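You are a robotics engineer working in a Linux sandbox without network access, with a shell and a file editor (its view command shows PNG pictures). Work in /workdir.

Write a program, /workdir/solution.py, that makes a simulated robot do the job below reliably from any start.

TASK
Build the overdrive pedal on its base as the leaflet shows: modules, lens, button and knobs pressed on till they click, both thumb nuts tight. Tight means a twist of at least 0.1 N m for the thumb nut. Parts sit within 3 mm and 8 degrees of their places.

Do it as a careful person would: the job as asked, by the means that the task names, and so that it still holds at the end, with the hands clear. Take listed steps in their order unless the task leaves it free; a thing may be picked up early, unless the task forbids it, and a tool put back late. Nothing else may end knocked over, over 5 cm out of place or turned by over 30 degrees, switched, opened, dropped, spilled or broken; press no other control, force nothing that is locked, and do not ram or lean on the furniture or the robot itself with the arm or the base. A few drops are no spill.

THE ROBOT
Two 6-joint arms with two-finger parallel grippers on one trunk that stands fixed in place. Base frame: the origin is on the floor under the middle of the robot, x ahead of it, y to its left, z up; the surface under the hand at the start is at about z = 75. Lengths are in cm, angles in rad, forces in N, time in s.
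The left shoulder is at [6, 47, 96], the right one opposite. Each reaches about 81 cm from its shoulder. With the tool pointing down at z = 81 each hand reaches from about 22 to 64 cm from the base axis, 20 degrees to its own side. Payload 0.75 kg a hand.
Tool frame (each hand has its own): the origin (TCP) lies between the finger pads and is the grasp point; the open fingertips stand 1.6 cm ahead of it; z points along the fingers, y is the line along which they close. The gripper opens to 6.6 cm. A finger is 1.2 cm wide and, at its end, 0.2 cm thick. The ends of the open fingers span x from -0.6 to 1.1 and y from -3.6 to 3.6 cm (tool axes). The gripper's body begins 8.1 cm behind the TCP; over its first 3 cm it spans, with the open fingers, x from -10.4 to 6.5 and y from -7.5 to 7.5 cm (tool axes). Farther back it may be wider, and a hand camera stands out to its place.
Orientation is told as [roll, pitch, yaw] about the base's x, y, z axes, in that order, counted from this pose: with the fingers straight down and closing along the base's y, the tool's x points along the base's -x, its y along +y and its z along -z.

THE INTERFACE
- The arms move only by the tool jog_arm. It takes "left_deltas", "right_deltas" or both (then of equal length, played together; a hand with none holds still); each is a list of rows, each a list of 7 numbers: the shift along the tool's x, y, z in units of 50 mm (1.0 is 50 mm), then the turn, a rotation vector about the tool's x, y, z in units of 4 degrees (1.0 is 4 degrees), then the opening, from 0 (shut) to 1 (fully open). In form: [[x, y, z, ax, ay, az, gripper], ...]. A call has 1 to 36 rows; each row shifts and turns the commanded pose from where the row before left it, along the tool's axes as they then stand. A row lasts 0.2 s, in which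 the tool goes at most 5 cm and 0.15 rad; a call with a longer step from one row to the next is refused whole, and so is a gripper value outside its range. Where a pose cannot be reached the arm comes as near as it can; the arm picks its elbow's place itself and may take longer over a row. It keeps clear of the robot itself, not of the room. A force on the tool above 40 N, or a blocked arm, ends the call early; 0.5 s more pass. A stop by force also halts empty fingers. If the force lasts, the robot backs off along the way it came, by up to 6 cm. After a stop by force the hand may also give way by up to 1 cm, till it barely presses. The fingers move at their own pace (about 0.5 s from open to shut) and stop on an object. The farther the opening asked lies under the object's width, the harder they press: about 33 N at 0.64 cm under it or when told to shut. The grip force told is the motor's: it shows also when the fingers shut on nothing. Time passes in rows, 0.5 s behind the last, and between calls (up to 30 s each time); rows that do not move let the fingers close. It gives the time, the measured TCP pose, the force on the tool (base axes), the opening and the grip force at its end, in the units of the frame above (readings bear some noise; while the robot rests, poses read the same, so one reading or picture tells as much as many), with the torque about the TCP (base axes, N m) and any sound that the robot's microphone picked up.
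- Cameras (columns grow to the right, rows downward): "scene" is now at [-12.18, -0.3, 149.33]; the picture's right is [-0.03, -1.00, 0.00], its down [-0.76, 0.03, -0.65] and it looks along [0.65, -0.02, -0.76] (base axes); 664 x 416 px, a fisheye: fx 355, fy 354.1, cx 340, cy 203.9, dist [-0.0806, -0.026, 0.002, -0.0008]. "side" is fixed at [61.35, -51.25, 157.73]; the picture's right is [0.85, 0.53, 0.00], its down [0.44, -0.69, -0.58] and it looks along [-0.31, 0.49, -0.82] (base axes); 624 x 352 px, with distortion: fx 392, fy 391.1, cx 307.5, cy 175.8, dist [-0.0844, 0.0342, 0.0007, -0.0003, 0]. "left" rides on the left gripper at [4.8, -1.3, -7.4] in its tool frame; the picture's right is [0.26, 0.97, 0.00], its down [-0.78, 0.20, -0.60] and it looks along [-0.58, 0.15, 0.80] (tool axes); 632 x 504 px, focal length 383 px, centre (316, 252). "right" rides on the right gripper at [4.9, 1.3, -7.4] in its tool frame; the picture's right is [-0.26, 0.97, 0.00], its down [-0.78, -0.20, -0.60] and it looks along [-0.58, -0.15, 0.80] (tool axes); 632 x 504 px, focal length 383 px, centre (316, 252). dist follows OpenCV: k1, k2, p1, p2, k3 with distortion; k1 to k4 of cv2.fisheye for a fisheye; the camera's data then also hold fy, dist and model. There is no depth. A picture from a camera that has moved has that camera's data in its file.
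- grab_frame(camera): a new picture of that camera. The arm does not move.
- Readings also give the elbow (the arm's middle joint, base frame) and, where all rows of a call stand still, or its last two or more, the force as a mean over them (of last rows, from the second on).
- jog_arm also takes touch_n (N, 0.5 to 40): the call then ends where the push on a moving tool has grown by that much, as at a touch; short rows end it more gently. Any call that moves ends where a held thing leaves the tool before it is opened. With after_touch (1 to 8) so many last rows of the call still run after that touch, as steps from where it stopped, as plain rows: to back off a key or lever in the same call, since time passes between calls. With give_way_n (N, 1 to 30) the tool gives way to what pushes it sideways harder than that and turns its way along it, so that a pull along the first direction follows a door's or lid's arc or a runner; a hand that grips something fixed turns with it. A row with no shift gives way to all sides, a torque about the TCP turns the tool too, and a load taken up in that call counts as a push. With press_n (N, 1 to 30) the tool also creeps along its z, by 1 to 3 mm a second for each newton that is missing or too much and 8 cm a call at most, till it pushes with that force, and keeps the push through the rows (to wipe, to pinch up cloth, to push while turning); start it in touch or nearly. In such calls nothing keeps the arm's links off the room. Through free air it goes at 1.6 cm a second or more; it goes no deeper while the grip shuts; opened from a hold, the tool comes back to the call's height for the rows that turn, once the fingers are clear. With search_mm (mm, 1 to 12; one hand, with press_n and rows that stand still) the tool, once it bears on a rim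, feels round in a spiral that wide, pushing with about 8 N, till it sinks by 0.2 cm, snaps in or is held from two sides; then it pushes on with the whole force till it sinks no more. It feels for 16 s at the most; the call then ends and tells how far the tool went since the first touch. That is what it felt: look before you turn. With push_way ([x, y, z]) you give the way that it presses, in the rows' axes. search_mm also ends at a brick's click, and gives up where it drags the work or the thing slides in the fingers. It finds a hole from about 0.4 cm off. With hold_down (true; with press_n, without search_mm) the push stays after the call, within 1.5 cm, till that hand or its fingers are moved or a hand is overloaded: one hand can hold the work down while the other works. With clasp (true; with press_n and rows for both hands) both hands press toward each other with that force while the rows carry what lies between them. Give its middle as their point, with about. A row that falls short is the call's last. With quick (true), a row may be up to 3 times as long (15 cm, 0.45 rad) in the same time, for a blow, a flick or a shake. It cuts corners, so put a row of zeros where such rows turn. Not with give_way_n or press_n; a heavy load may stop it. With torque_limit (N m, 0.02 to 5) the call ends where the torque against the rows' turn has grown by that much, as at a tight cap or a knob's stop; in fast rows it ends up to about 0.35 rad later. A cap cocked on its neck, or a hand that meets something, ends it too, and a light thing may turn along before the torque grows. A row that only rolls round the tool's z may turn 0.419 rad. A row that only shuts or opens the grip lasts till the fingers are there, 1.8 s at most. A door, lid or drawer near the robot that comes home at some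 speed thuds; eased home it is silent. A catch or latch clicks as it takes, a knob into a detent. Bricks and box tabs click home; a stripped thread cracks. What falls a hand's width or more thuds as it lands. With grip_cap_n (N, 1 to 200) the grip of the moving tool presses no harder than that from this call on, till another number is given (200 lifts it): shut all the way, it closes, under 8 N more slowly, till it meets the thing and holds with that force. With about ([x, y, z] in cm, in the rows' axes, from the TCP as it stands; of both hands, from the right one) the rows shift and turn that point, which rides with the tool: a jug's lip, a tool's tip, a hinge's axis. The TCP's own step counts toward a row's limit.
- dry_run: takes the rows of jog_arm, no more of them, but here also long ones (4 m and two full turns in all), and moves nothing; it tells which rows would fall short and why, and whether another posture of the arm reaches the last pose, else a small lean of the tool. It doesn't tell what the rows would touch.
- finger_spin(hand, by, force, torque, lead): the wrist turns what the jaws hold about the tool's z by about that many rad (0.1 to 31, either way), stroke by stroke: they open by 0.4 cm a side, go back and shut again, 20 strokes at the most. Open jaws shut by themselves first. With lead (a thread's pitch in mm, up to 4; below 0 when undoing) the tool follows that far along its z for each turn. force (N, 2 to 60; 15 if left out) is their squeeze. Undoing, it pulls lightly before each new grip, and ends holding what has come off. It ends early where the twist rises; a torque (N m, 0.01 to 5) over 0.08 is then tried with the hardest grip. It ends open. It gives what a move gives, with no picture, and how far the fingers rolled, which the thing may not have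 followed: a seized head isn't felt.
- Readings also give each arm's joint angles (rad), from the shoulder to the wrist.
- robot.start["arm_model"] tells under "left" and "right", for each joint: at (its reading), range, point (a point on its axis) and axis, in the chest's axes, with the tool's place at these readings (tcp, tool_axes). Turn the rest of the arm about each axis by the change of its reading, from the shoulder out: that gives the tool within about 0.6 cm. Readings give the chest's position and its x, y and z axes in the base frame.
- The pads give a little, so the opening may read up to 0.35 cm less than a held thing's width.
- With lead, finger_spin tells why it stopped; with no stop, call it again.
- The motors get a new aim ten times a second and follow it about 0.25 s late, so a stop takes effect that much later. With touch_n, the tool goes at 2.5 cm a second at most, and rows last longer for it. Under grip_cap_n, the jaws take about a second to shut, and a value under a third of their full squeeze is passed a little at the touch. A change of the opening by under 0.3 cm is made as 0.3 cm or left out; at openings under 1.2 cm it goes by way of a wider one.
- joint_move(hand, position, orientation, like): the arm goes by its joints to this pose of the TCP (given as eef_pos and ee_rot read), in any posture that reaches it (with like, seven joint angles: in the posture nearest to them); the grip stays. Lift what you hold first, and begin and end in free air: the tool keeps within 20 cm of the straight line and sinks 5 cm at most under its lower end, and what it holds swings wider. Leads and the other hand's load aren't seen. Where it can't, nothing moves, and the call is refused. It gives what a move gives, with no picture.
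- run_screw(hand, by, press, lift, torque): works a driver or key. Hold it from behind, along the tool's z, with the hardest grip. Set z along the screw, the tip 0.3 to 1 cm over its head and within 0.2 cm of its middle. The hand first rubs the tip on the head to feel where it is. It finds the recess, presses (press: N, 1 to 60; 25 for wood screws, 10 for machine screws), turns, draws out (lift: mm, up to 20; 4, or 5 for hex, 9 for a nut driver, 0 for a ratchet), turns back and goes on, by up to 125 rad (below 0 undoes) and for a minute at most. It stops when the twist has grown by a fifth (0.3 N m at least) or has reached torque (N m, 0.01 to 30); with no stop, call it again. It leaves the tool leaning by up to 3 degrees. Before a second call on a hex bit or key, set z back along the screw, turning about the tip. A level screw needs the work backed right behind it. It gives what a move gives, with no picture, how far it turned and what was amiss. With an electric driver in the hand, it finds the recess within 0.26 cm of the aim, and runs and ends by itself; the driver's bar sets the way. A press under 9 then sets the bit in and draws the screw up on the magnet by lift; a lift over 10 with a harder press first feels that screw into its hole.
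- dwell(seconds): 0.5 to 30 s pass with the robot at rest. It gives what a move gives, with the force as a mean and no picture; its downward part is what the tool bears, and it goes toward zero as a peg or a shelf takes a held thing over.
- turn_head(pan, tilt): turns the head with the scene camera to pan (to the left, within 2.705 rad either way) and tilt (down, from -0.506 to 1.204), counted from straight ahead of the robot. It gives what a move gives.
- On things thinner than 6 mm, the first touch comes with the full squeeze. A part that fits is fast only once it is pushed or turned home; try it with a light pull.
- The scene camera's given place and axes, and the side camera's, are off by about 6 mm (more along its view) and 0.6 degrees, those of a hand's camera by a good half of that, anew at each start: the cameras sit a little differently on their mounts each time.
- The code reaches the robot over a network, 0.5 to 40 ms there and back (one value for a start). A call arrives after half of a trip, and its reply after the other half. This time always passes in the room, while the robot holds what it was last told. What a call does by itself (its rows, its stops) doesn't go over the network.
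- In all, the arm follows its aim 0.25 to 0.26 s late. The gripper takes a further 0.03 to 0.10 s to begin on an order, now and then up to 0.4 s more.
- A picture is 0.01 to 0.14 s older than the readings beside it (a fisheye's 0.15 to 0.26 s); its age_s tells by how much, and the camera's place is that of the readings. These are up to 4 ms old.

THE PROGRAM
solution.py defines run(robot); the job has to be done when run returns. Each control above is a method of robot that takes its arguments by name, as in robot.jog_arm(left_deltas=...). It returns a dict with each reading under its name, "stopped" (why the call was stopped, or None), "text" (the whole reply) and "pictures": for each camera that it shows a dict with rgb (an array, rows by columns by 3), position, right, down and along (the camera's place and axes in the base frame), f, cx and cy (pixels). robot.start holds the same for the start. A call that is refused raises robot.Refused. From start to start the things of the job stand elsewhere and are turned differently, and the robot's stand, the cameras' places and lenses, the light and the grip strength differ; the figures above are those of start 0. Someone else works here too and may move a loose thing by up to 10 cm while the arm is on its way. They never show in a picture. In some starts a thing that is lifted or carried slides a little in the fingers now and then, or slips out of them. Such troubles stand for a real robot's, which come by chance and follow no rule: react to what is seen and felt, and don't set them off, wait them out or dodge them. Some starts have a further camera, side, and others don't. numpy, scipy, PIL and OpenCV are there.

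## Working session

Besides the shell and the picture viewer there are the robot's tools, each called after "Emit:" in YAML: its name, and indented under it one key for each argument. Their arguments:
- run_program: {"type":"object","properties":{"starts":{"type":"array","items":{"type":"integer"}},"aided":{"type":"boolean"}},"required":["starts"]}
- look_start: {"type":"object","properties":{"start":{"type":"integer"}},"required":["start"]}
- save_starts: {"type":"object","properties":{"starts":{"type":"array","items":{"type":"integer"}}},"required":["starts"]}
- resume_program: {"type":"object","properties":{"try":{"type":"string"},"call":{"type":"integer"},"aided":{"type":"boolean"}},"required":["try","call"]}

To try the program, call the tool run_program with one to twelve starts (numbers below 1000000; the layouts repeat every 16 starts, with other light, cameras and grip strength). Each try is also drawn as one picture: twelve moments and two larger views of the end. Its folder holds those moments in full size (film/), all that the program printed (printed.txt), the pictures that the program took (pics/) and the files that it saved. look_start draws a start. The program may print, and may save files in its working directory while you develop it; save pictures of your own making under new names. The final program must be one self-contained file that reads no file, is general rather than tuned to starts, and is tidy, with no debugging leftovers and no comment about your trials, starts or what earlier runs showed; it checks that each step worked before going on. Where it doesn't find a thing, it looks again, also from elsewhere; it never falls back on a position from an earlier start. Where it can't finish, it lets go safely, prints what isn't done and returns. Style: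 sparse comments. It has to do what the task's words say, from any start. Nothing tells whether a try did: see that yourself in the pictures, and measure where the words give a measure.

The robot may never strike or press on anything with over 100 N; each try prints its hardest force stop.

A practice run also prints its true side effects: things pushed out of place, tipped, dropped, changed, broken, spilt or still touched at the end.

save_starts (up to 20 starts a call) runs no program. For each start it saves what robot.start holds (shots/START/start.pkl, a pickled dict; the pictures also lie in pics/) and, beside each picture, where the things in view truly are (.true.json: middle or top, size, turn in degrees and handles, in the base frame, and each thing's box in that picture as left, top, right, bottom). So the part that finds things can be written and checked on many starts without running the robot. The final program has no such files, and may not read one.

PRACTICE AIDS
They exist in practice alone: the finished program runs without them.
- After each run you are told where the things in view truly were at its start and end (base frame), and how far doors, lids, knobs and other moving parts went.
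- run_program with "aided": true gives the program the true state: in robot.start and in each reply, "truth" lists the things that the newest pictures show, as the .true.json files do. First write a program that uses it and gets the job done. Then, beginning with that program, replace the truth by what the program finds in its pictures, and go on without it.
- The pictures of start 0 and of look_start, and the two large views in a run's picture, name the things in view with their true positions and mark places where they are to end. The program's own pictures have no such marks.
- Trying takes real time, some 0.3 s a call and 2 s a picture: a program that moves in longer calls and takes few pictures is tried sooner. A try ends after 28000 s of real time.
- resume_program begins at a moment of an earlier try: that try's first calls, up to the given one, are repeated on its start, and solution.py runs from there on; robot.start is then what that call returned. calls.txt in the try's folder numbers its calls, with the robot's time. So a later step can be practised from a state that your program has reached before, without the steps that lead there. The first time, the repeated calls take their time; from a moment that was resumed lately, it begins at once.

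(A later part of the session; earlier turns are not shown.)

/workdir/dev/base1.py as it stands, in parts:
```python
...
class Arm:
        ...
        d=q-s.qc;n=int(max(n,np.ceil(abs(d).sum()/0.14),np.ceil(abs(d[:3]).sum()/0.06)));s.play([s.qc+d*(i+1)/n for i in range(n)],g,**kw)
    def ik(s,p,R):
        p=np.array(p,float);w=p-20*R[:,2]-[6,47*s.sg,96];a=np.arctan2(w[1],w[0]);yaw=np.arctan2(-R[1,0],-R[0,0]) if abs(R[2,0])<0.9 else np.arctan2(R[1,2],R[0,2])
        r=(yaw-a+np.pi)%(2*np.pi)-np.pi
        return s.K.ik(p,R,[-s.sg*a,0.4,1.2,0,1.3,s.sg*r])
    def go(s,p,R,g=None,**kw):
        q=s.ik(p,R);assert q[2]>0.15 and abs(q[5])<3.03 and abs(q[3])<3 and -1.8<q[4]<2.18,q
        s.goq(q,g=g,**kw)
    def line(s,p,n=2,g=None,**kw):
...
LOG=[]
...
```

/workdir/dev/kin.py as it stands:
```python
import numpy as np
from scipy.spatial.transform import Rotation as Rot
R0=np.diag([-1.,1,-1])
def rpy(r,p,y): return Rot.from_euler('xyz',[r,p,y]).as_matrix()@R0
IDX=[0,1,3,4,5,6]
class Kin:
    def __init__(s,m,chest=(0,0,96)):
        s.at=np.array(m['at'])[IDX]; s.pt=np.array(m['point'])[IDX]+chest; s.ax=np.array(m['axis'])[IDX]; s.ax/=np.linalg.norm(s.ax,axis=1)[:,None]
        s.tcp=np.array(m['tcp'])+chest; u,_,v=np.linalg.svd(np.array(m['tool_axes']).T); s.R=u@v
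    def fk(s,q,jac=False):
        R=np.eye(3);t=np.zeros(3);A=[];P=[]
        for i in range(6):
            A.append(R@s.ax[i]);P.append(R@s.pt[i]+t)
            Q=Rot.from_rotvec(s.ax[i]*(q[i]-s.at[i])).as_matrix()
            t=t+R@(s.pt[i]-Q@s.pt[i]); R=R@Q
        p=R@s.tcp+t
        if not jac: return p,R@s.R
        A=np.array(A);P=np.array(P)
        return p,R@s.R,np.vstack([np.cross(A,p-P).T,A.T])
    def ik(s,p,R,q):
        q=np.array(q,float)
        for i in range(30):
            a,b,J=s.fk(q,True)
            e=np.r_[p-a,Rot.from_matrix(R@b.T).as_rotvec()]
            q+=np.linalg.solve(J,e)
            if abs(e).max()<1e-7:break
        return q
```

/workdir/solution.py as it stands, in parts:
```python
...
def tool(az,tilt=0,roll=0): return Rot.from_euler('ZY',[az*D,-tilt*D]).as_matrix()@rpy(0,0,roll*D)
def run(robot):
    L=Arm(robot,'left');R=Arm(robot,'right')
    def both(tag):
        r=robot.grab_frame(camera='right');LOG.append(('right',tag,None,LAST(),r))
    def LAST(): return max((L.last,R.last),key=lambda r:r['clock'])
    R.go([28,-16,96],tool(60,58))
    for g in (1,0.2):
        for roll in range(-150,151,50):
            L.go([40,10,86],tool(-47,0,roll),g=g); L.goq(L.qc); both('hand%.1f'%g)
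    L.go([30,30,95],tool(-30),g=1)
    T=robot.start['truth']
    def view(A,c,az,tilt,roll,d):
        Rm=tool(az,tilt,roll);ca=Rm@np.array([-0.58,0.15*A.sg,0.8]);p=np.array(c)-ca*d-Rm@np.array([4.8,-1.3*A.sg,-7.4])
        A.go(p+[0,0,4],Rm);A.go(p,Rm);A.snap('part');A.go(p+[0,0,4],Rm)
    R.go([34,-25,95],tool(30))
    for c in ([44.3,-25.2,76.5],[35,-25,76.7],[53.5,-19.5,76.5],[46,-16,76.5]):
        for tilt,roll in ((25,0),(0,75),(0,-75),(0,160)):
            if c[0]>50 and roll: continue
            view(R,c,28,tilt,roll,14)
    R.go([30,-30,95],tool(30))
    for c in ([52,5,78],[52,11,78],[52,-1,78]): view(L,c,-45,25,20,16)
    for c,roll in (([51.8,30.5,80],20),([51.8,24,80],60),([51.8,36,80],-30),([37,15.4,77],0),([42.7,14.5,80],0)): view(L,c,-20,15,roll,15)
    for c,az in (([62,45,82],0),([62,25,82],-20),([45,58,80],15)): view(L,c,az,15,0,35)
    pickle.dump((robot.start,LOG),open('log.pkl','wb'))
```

```bash
cd /workdir; python3 - <<'E'
import pickle,cv2,numpy as np
st,log=pickle.load(open('runs/008_start0/log.pkl','rb'))
def g(i,s):
    im=cv2.resize(log[i][4]['pictures'][log[i][0]]['rgb'][::-1,::-1,::-1],None,fx=s,fy=s,interpolation=cv2.INTER_AREA).copy();cv2.putText(im,str(i),(3,14),0,0.5,(0,255,255),1);return im
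print(len(log))
cv2.imwrite('pics/m.png',np.vstack([np.hstack([g(i,.75) for i in r]) for r in([0,2,3,5],[7,8,10,12])]))
cv2.imwrite('pics/m2.png',np.vstack([np.hstack([g(min(i,len(log)-1),.5) for i in range(r,r+6)]) for r in range(14,len(log),6)]))
E
```

```text
Traceback (most recent call last):
  File "<stdin>", line 2, in <module>
FileNotFoundError: [Errno 2] No such file or directory: 'runs/008_start0/log.pkl'
```

View /workdir/pics/m.png

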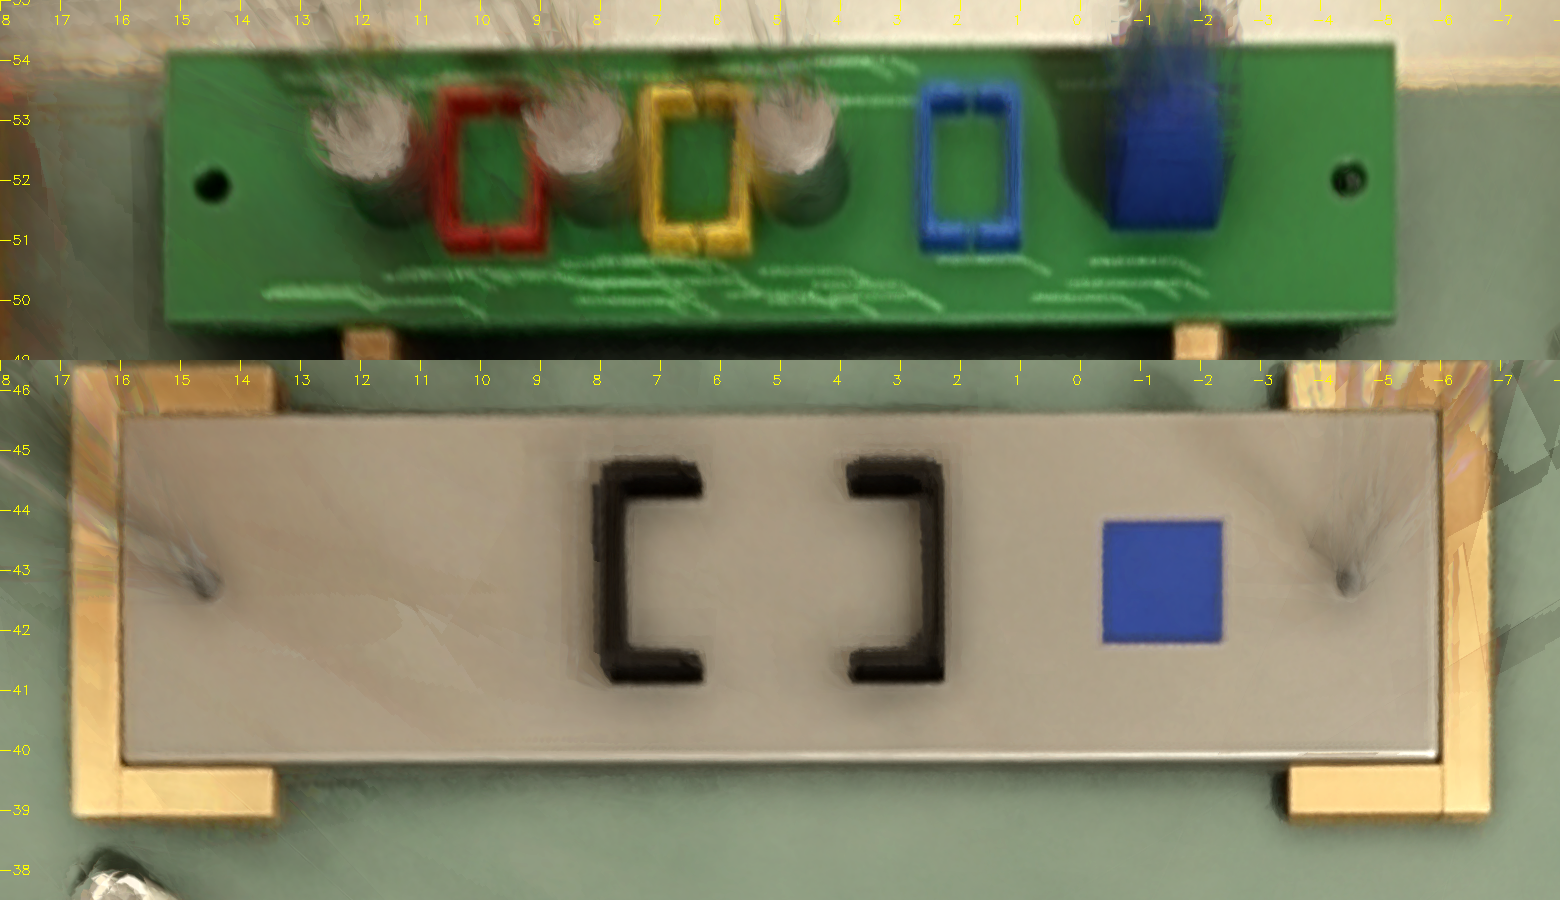

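View /workdir/pics/m2.png

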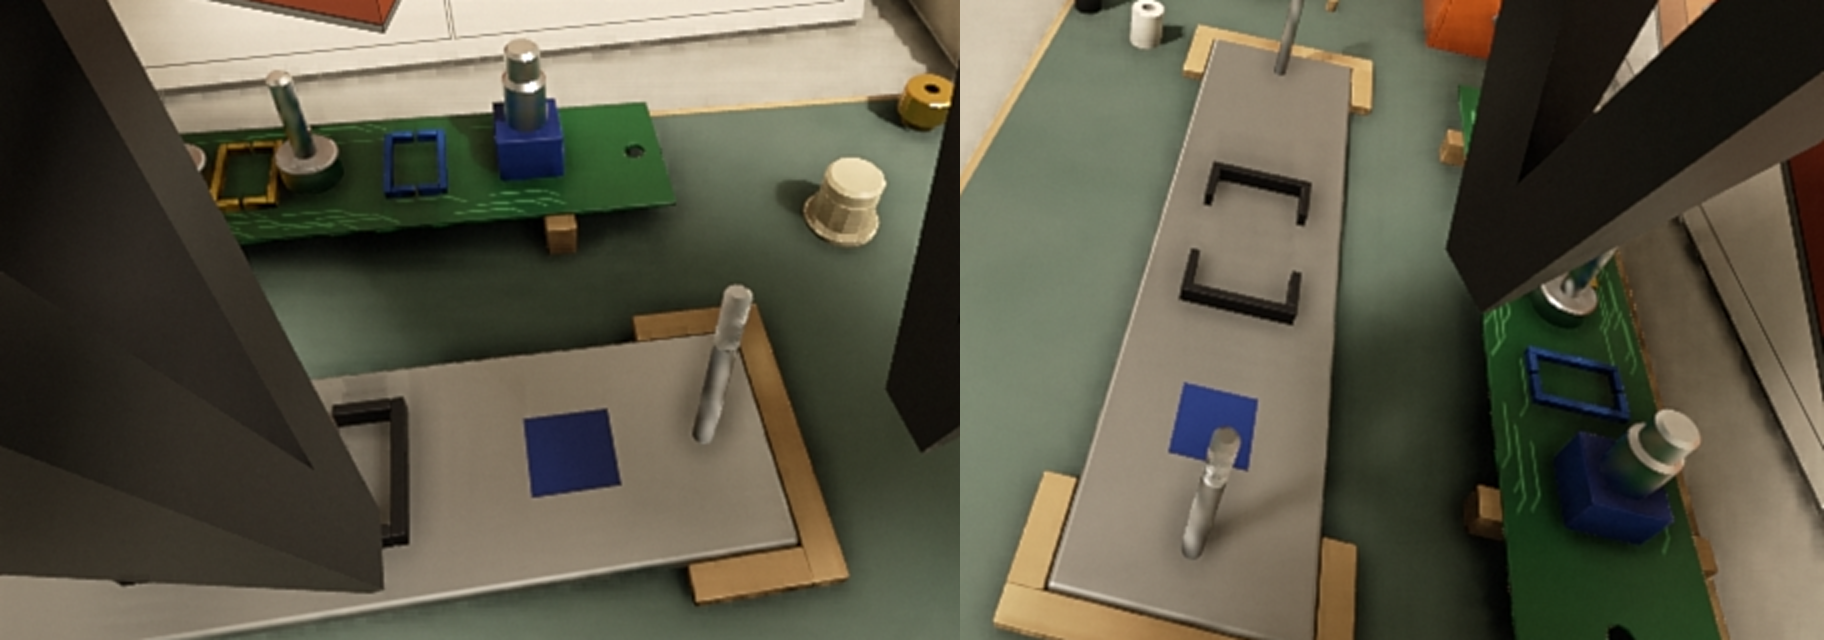

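```bash
cd /workdir; python3 - <<'E'
s=open('dev/base1.py').read()
a=s.index("    def ik(s,p,R):");b=s.index("    def go(s,p,R")
s=s[:a]+'''    def ik(s,p,R):
        w=np.array(p,float)-19.97*R[:,2]-[6,47*s.sg,96];az=np.arctan2(w[1],w[0]);d=np.linalg.norm(w)
        if d>60.1: return None
        sh=np.arccos(w[2]/d)-np.arccos((30.594**2+d*d-900)/(2*30.594*d));el=np.pi-np.arccos((30.594**2+900-d*d)/(60*30.594))
        M=Rot.from_euler('ZY',[az,sh+el]).as_matrix().T@R;e=Rot.from_matrix(M).as_euler('ZYZ')
        return s.K.ik(p,R,[-s.sg*az,sh-.197,el+.197,-s.sg*e[0],e[1],-s.sg*e[2]])
'''+s[b:]
open('dev/base1.py','w').write(s)
t=open('solution.py').read();t=t[t.index('def run('):]
t=t.replace("        A.go(p+[0,0,4],Rm);A.go(p,Rm)","        if A.ik(p+[0,0,4],Rm) is None or A.ik(p,Rm) is None: return\n        A.go(p+[0,0,4],Rm);A.go(p,Rm)").replace("def run(robot):","def run(robot):\n    try: run2(robot)\n    finally: pickle.dump((robot.start,LOG),open('log.pkl','wb'))\ndef run2(robot):")
open('solution.py','w').write(open('dev/kin.py').read()+s+t)
E
rm pics/m.png pics/m2.png
```

```text
(no output)
```

Emit:
run_program:
  starts: [0]
  aided: true

```text
start 0: the program ran to its end; ended at 265 s after 146 calls; force stops 0; side effects: none; picture: runs/009_start0/film.png
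truly, at the start (base frame, cm): block battery middle [35.0, -25.1, 76.7], turned -85.0 degrees; long spacer middle [34.1, 17.0, 76.8], turned 104.0 degrees; long spacer middle [40.4, 36.5, 76.8], turned 125.0 degrees; pedal circuit board middle [52.0, 5.0, 78.8], turned -90.0 degrees; short spacer middle [37.0, 15.4, 76.7], turned -59.0 degrees; short spacer middle [46.1, 34.3, 76.7], turned -54.0 degrees; pedal cover middle [51.8, 30.5, 78.2], turned -90.0 degrees; tone module middle [53.4, -18.2, 76.5], turned 93.0 degrees; tone module middle [53.8, -21.0, 76.6], turned -96.0 degrees; tone module middle [44.3, -25.2, 76.5], turned 1.0 degrees; thumb nut middle [44.2, -15.0, 76.5], turned -47.0 degrees; thumb nut middle [53.7, -14.7, 76.5], turned 18.0 degrees; lamp lens middle [42.5, -19.2, 76.4], turned -23.0 degrees; foot button middle [44.3, -31.6, 76.5], turned 173.0 degrees; pedal knob middle [49.5, -10.4, 76.8], turned 159.0 degrees; pedal knob middle [48.5, -15.8, 76.8], turned 88.0 degrees
truly, at the end (base frame, cm): block battery middle [35.0, -25.1, 76.7], turned -85.0 degrees; long spacer middle [34.1, 17.0, 76.8], turned 104.0 degrees; long spacer middle [40.4, 36.5, 76.8], turned 125.0 degrees; pedal circuit board middle [52.0, 5.0, 78.8], turned -90.0 degrees; short spacer middle [37.0, 15.4, 76.7], turned -59.0 degrees; short spacer middle [46.1, 34.3, 76.7], turned -54.0 degrees; pedal cover middle [51.8, 30.5, 78.2], turned -90.0 degrees; tone module middle [53.4, -18.2, 76.5], turned 93.0 degrees; tone module middle [53.8, -21.0, 76.6], turned -96.0 degrees; tone module middle [44.3, -25.2, 76.5], turned 1.0 degrees; thumb nut middle [44.2, -15.0, 76.5], turned -47.0 degrees; thumb nut middle [53.7, -14.7, 76.5], turned 18.0 degrees; lamp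 lens middle [42.5, -19.2, 76.4], turned -23.0 degrees; foot button middle [44.3, -31.6, 76.5], turned 173.0 degrees; pedal knob middle [49.5, -10.4, 76.8], turned 159.0 degrees; pedal knob middle [48.5, -15.8, 76.8], turned 88.0 degrees
```

```bash
cd /workdir; python3 - <<'E'
import pickle,cv2,numpy as np
st,log=pickle.load(open('runs/009_start0/log.pkl','rb'))
def g(i,s):
    im=cv2.resize(log[i][4]['pictures'][log[i][0]]['rgb'][::-1,::-1,::-1],None,fx=s,fy=s,interpolation=cv2.INTER_AREA).copy();cv2.putText(im,str(i),(3,14),0,0.5,(0,255,255),1);return im
print(len(log))
cv2.imwrite('pics/m.png',np.vstack([np.hstack([g(i,.75) for i in r]) for r in([0,2,3,5],[7,8,10,12])]))
cv2.imwrite('pics/m2.png',np.vstack([np.hstack([g(min(i,len(log)-1),.5) for i in range(r,r+6)]) for r in range(14,len(log),6)]))
E
```

```text
38
```

View /workdir/pics/m.png

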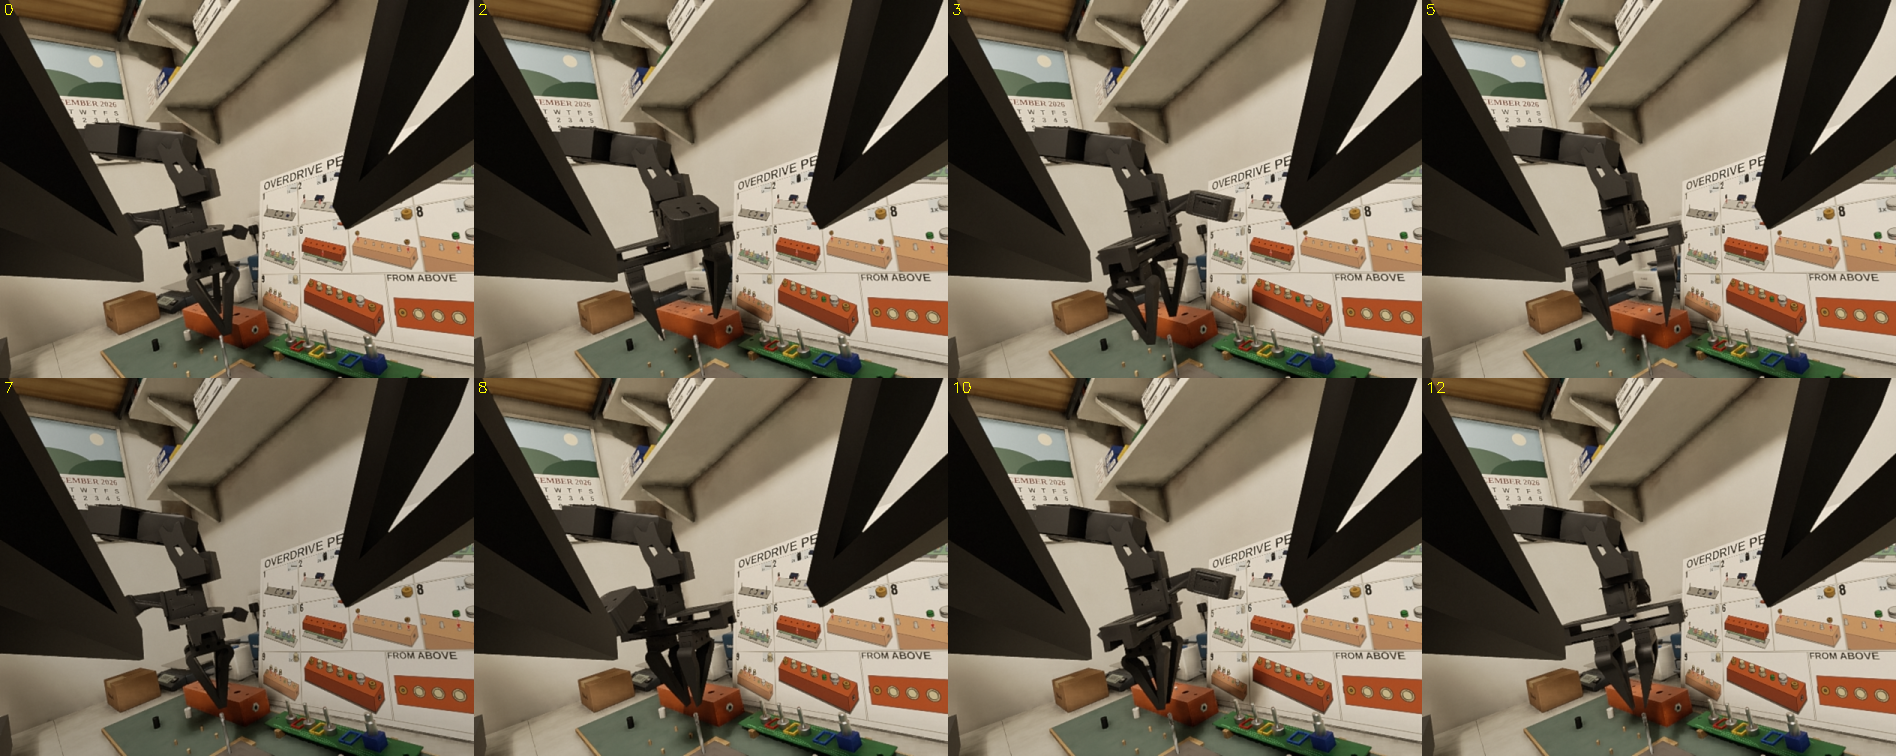

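View /workdir/pics/m2.png

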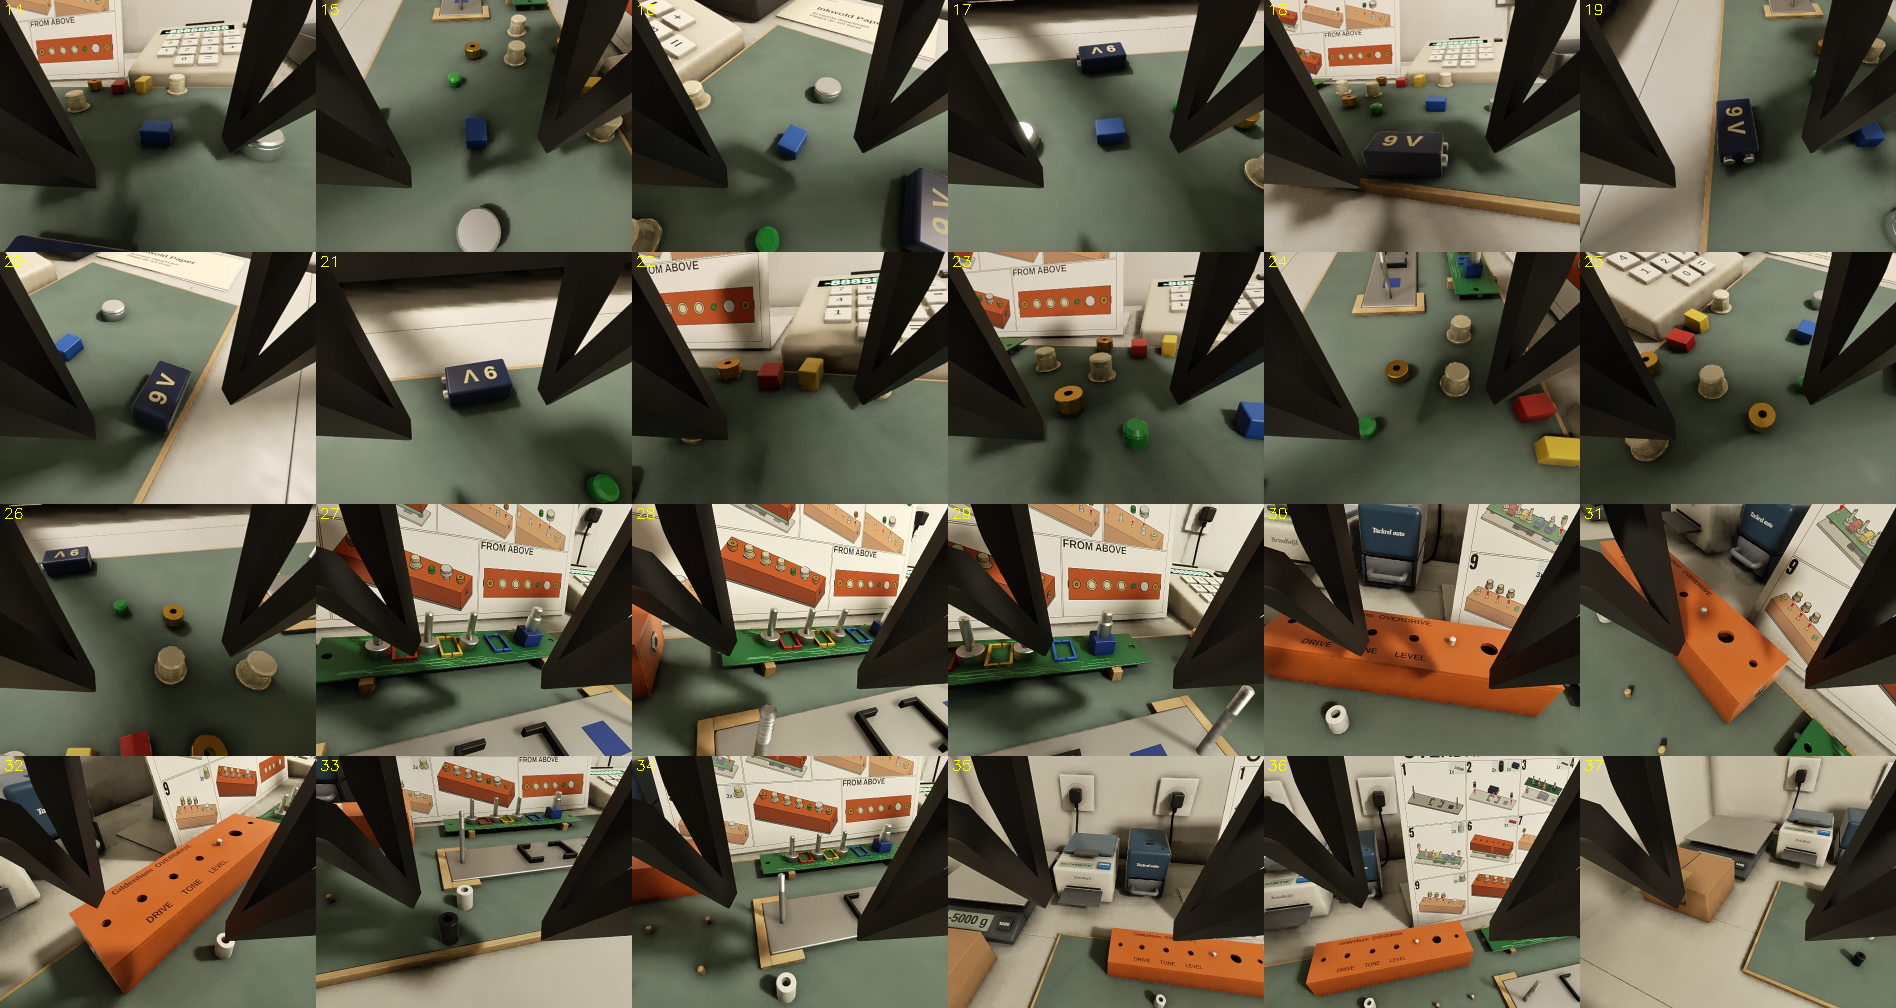

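```bash
cd /workdir
python3 - <<'E'
import pickle,cv2,numpy as np
st,log=pickle.load(open('runs/009_start0/log.pkl','rb'))
def g(i,x,y,h=50,s=3.8):
    im=log[i][4]['pictures'][log[i][0]]['rgb'][::-1,::-1,::-1];im=cv2.copyMakeBorder(im,100,100,100,100,0)
    return cv2.resize(np.clip(im[y-h+100:y+h+100,x-h+100:x+h+100]*1.3,0,255).astype(np.uint8),(380,380),interpolation=cv2.INTER_CUBIC)
r1=[g(23,240,296),g(23,376,362),g(23,304,230),g(14,530,285),g(16,390,180,30)]
r2=[g(14,312,268),g(17,325,262),g(22,316,245,70),g(18,285,305,100),g(19,315,262,80)]
r3=[g(29,310,250,60),g(28,280,245,60),g(29,545,420,85),g(33,280,310,65),g(32,500,160,70)]
cv2.imwrite('pics/m.png',np.vstack([np.hstack(r) for r in(r1,r2,r3)]))
E
```

```text
(no output)
```

View /workdir/pics/m.png

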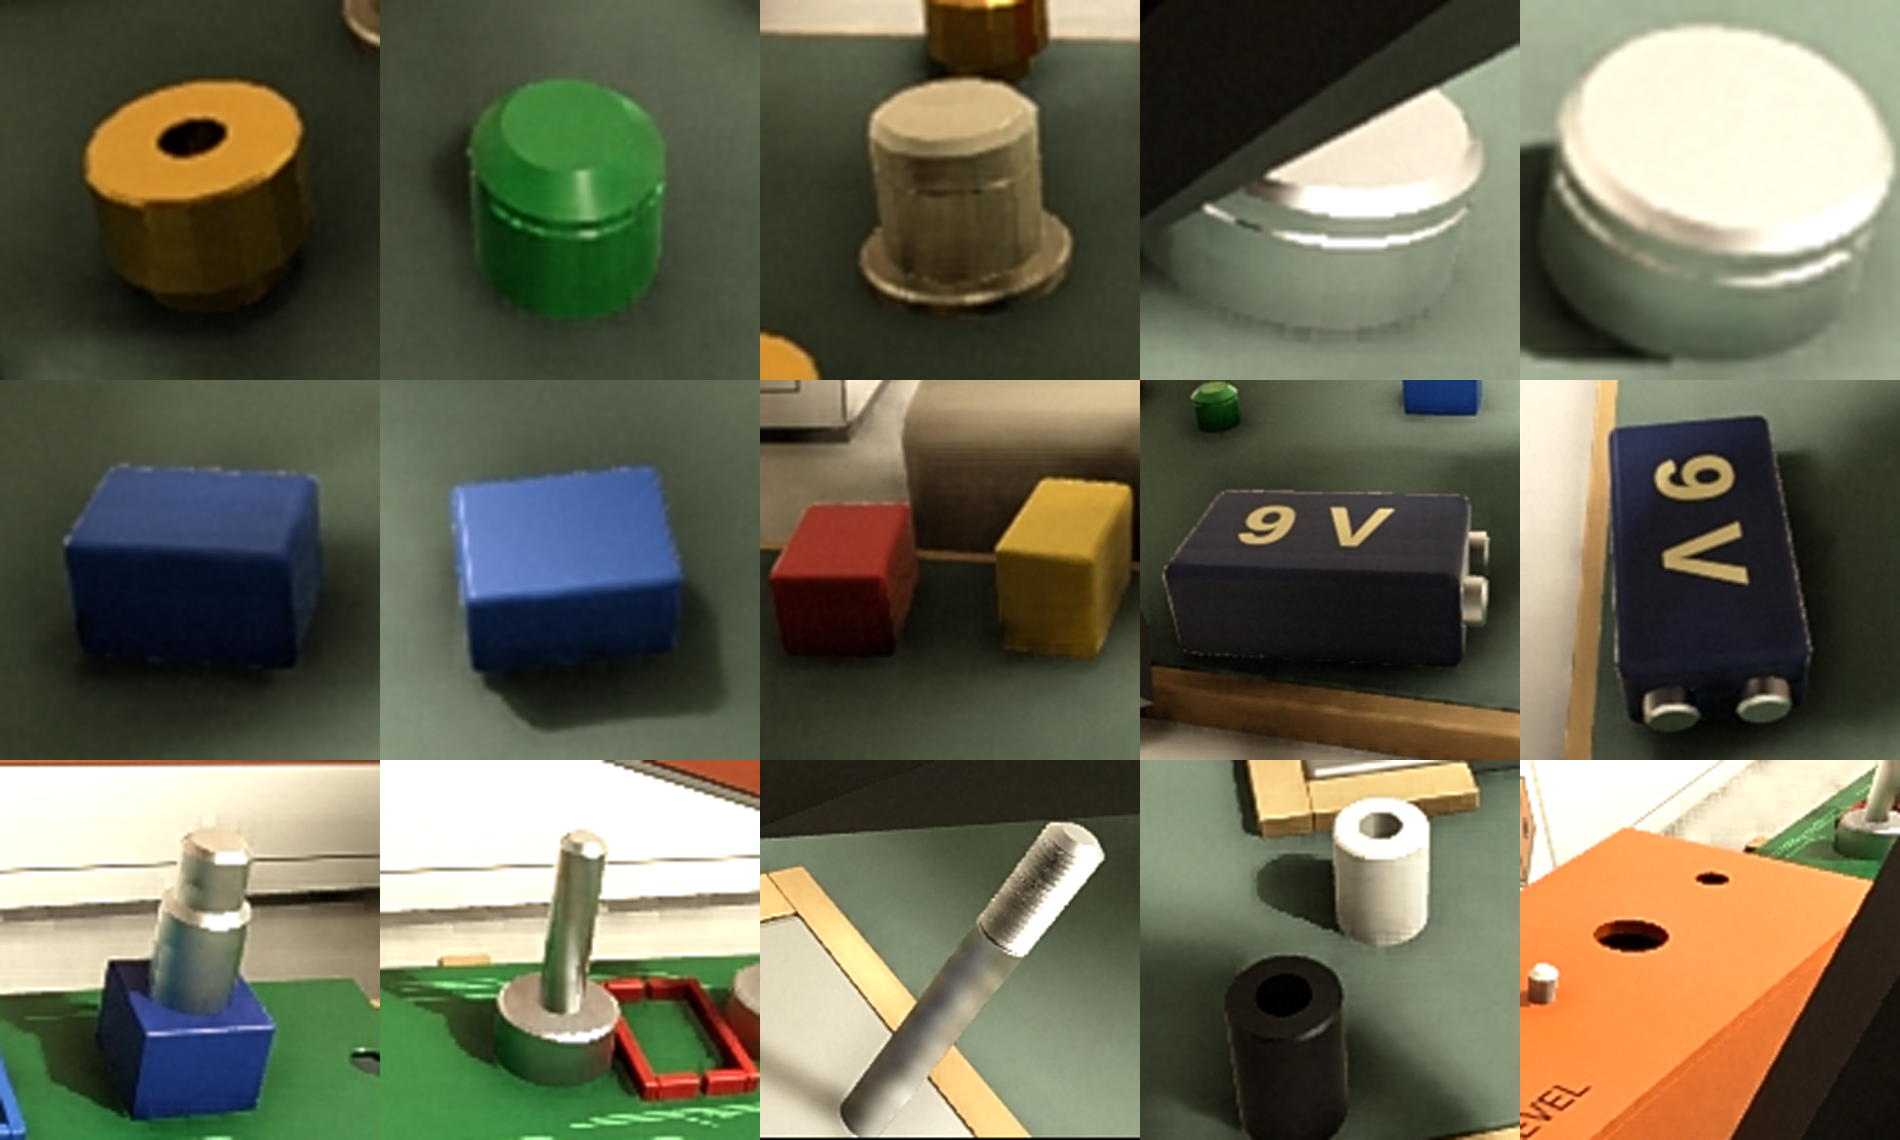

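```bash
cd /workdir && ls && ls dev runs && cat dev/kin.py dev/base1.py
```

```text
dev
pics
runs
shots
solution.py
start0
t1.py
dev:
an1.py
ba.py
base0.py
base1.py
kfit.py
kin.py
mont.py
ortho.py

runs:
002_start0
003_start0
004_start0
004_start2
005_start0
006_start0
007_start0
008_start0
009_start0
import numpy as np
from scipy.spatial.transform import Rotation as Rot
R0=np.diag([-1.,1,-1])
def rpy(r,p,y): return Rot.from_euler('xyz',[r,p,y]).as_matrix()@R0
IDX=[0,1,3,4,5,6]
class Kin:
    def __init__(s,m,chest=(0,0,96)):
        s.at=np.array(m['at'])[IDX]; s.pt=np.array(m['point'])[IDX]+chest; s.ax=np.array(m['axis'])[IDX]; s.ax/=np.linalg.norm(s.ax,axis=1)[:,None]
        s.tcp=np.array(m['tcp'])+chest; u,_,v=np.linalg.svd(np.array(m['tool_axes']).T); s.R=u@v
    def fk(s,q,jac=False):
        R=np.eye(3);t=np.zeros(3);A=[];P=[]
        for i in range(6):
            A.append(R@s.ax[i]);P.append(R@s.pt[i]+t)
            Q=Rot.from_rotvec(s.ax[i]*(q[i]-s.at[i])).as_matrix()
            t=t+R@(s.pt[i]-Q@s.pt[i]); R=R@Q
        p=R@s.tcp+t
        if not jac: return p,R@s.R
        A=np.array(A);P=np.array(P)
        return p,R@s.R,np.vstack([np.cross(A,p-P).T,A.T])
    def ik(s,p,R,q):
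        q=np.array(q,float)
        for i in range(30):
            a,b,J=s.fk(q,True)
            e=np.r_[p-a,Rot.from_matrix(R@b.T).as_rotvec()]
            q+=np.linalg.solve(J,e)
            if abs(e).max()<1e-7:break
        return q
import pickle,cv2
D=np.pi/180
class Arm:
    def __init__(s,robot,n):
        s.r=robot;s.n=n;s.last=robot.start;s.K=Kin(robot.start['arm_model'][n]);s.qc=s.q().copy();s.g=1.;s.sg=1 if n=='left' else -1
    def q(s):
        r=s.last;return s.K.ik(np.array(r[s.n+'_eef_pos']),rpy(*r[s.n+'_ee_rot']),np.array(r[s.n+'_joint angles'])[IDX])
    def play(s,qs,g=None,**kw):
        if g is not None: s.g=g
        p,R=s.K.fk(s.qc);rows=[]
        for q in qs:
            a,b=s.K.fk(q);rows.append([float(x) for x in[*(R.T@(a-p)/5),*(Rot.from_matrix(R.T@b).as_rotvec()/(4*D)),s.g]]);p,R=a,b
        for i in range(0,len(rows),36): s.last=s.r.jog_arm(**{s.n+'_deltas':rows[i:i+36]},**kw)
        s.qc=np.array(qs[-1])
        if s.last['stopped'] or 'short' in s.last['text']: print('STOP',s.last['stopped'],s.last['text'][:200])
    def goq(s,q,n=1,g=None,**kw):
        d=q-s.qc;n=int(max(n,np.ceil(abs(d).sum()/0.14),np.ceil(abs(d[:3]).sum()/0.06)));s.play([s.qc+d*(i+1)/n for i in range(n)],g,**kw)
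    def ik(s,p,R):
        w=np.array(p,float)-19.97*R[:,2]-[6,47*s.sg,96];az=np.arctan2(w[1],w[0]);d=np.linalg.norm(w)
        if d>60.1: return None
        sh=np.arccos(w[2]/d)-np.arccos((30.594**2+d*d-900)/(2*30.594*d));el=np.pi-np.arccos((30.594**2+900-d*d)/(60*30.594))
        M=Rot.from_euler('ZY',[az,sh+el]).as_matrix().T@R;e=Rot.from_matrix(M).as_euler('ZYZ')
        return s.K.ik(p,R,[-s.sg*az,sh-.197,el+.197,-s.sg*e[0],e[1],-s.sg*e[2]])
    def go(s,p,R,g=None,**kw):
        q=s.ik(p,R);assert q[2]>0.15 and abs(q[5])<3.03 and abs(q[3])<3 and -1.8<q[4]<2.18,q
        s.goq(q,g=g,**kw)
    def line(s,p,n=2,g=None,**kw):
        a,R=s.K.fk(s.qc);s.play([s.K.ik(a+(np.array(p)-a)*(i+1)/n,R,s.qc) for i in range(n)],g,**kw)
    def snap(s,tag=''):
        r=s.r.grab_frame(camera=s.n);LOG.append((s.n,tag,s.qc.copy(),s.last,r));return r
LOG=[]
def tool(az,tilt=0,roll=0): return Rot.from_euler('ZY',[az*D,-tilt*D]).as_matrix()@rpy(0,0,roll*D)
```

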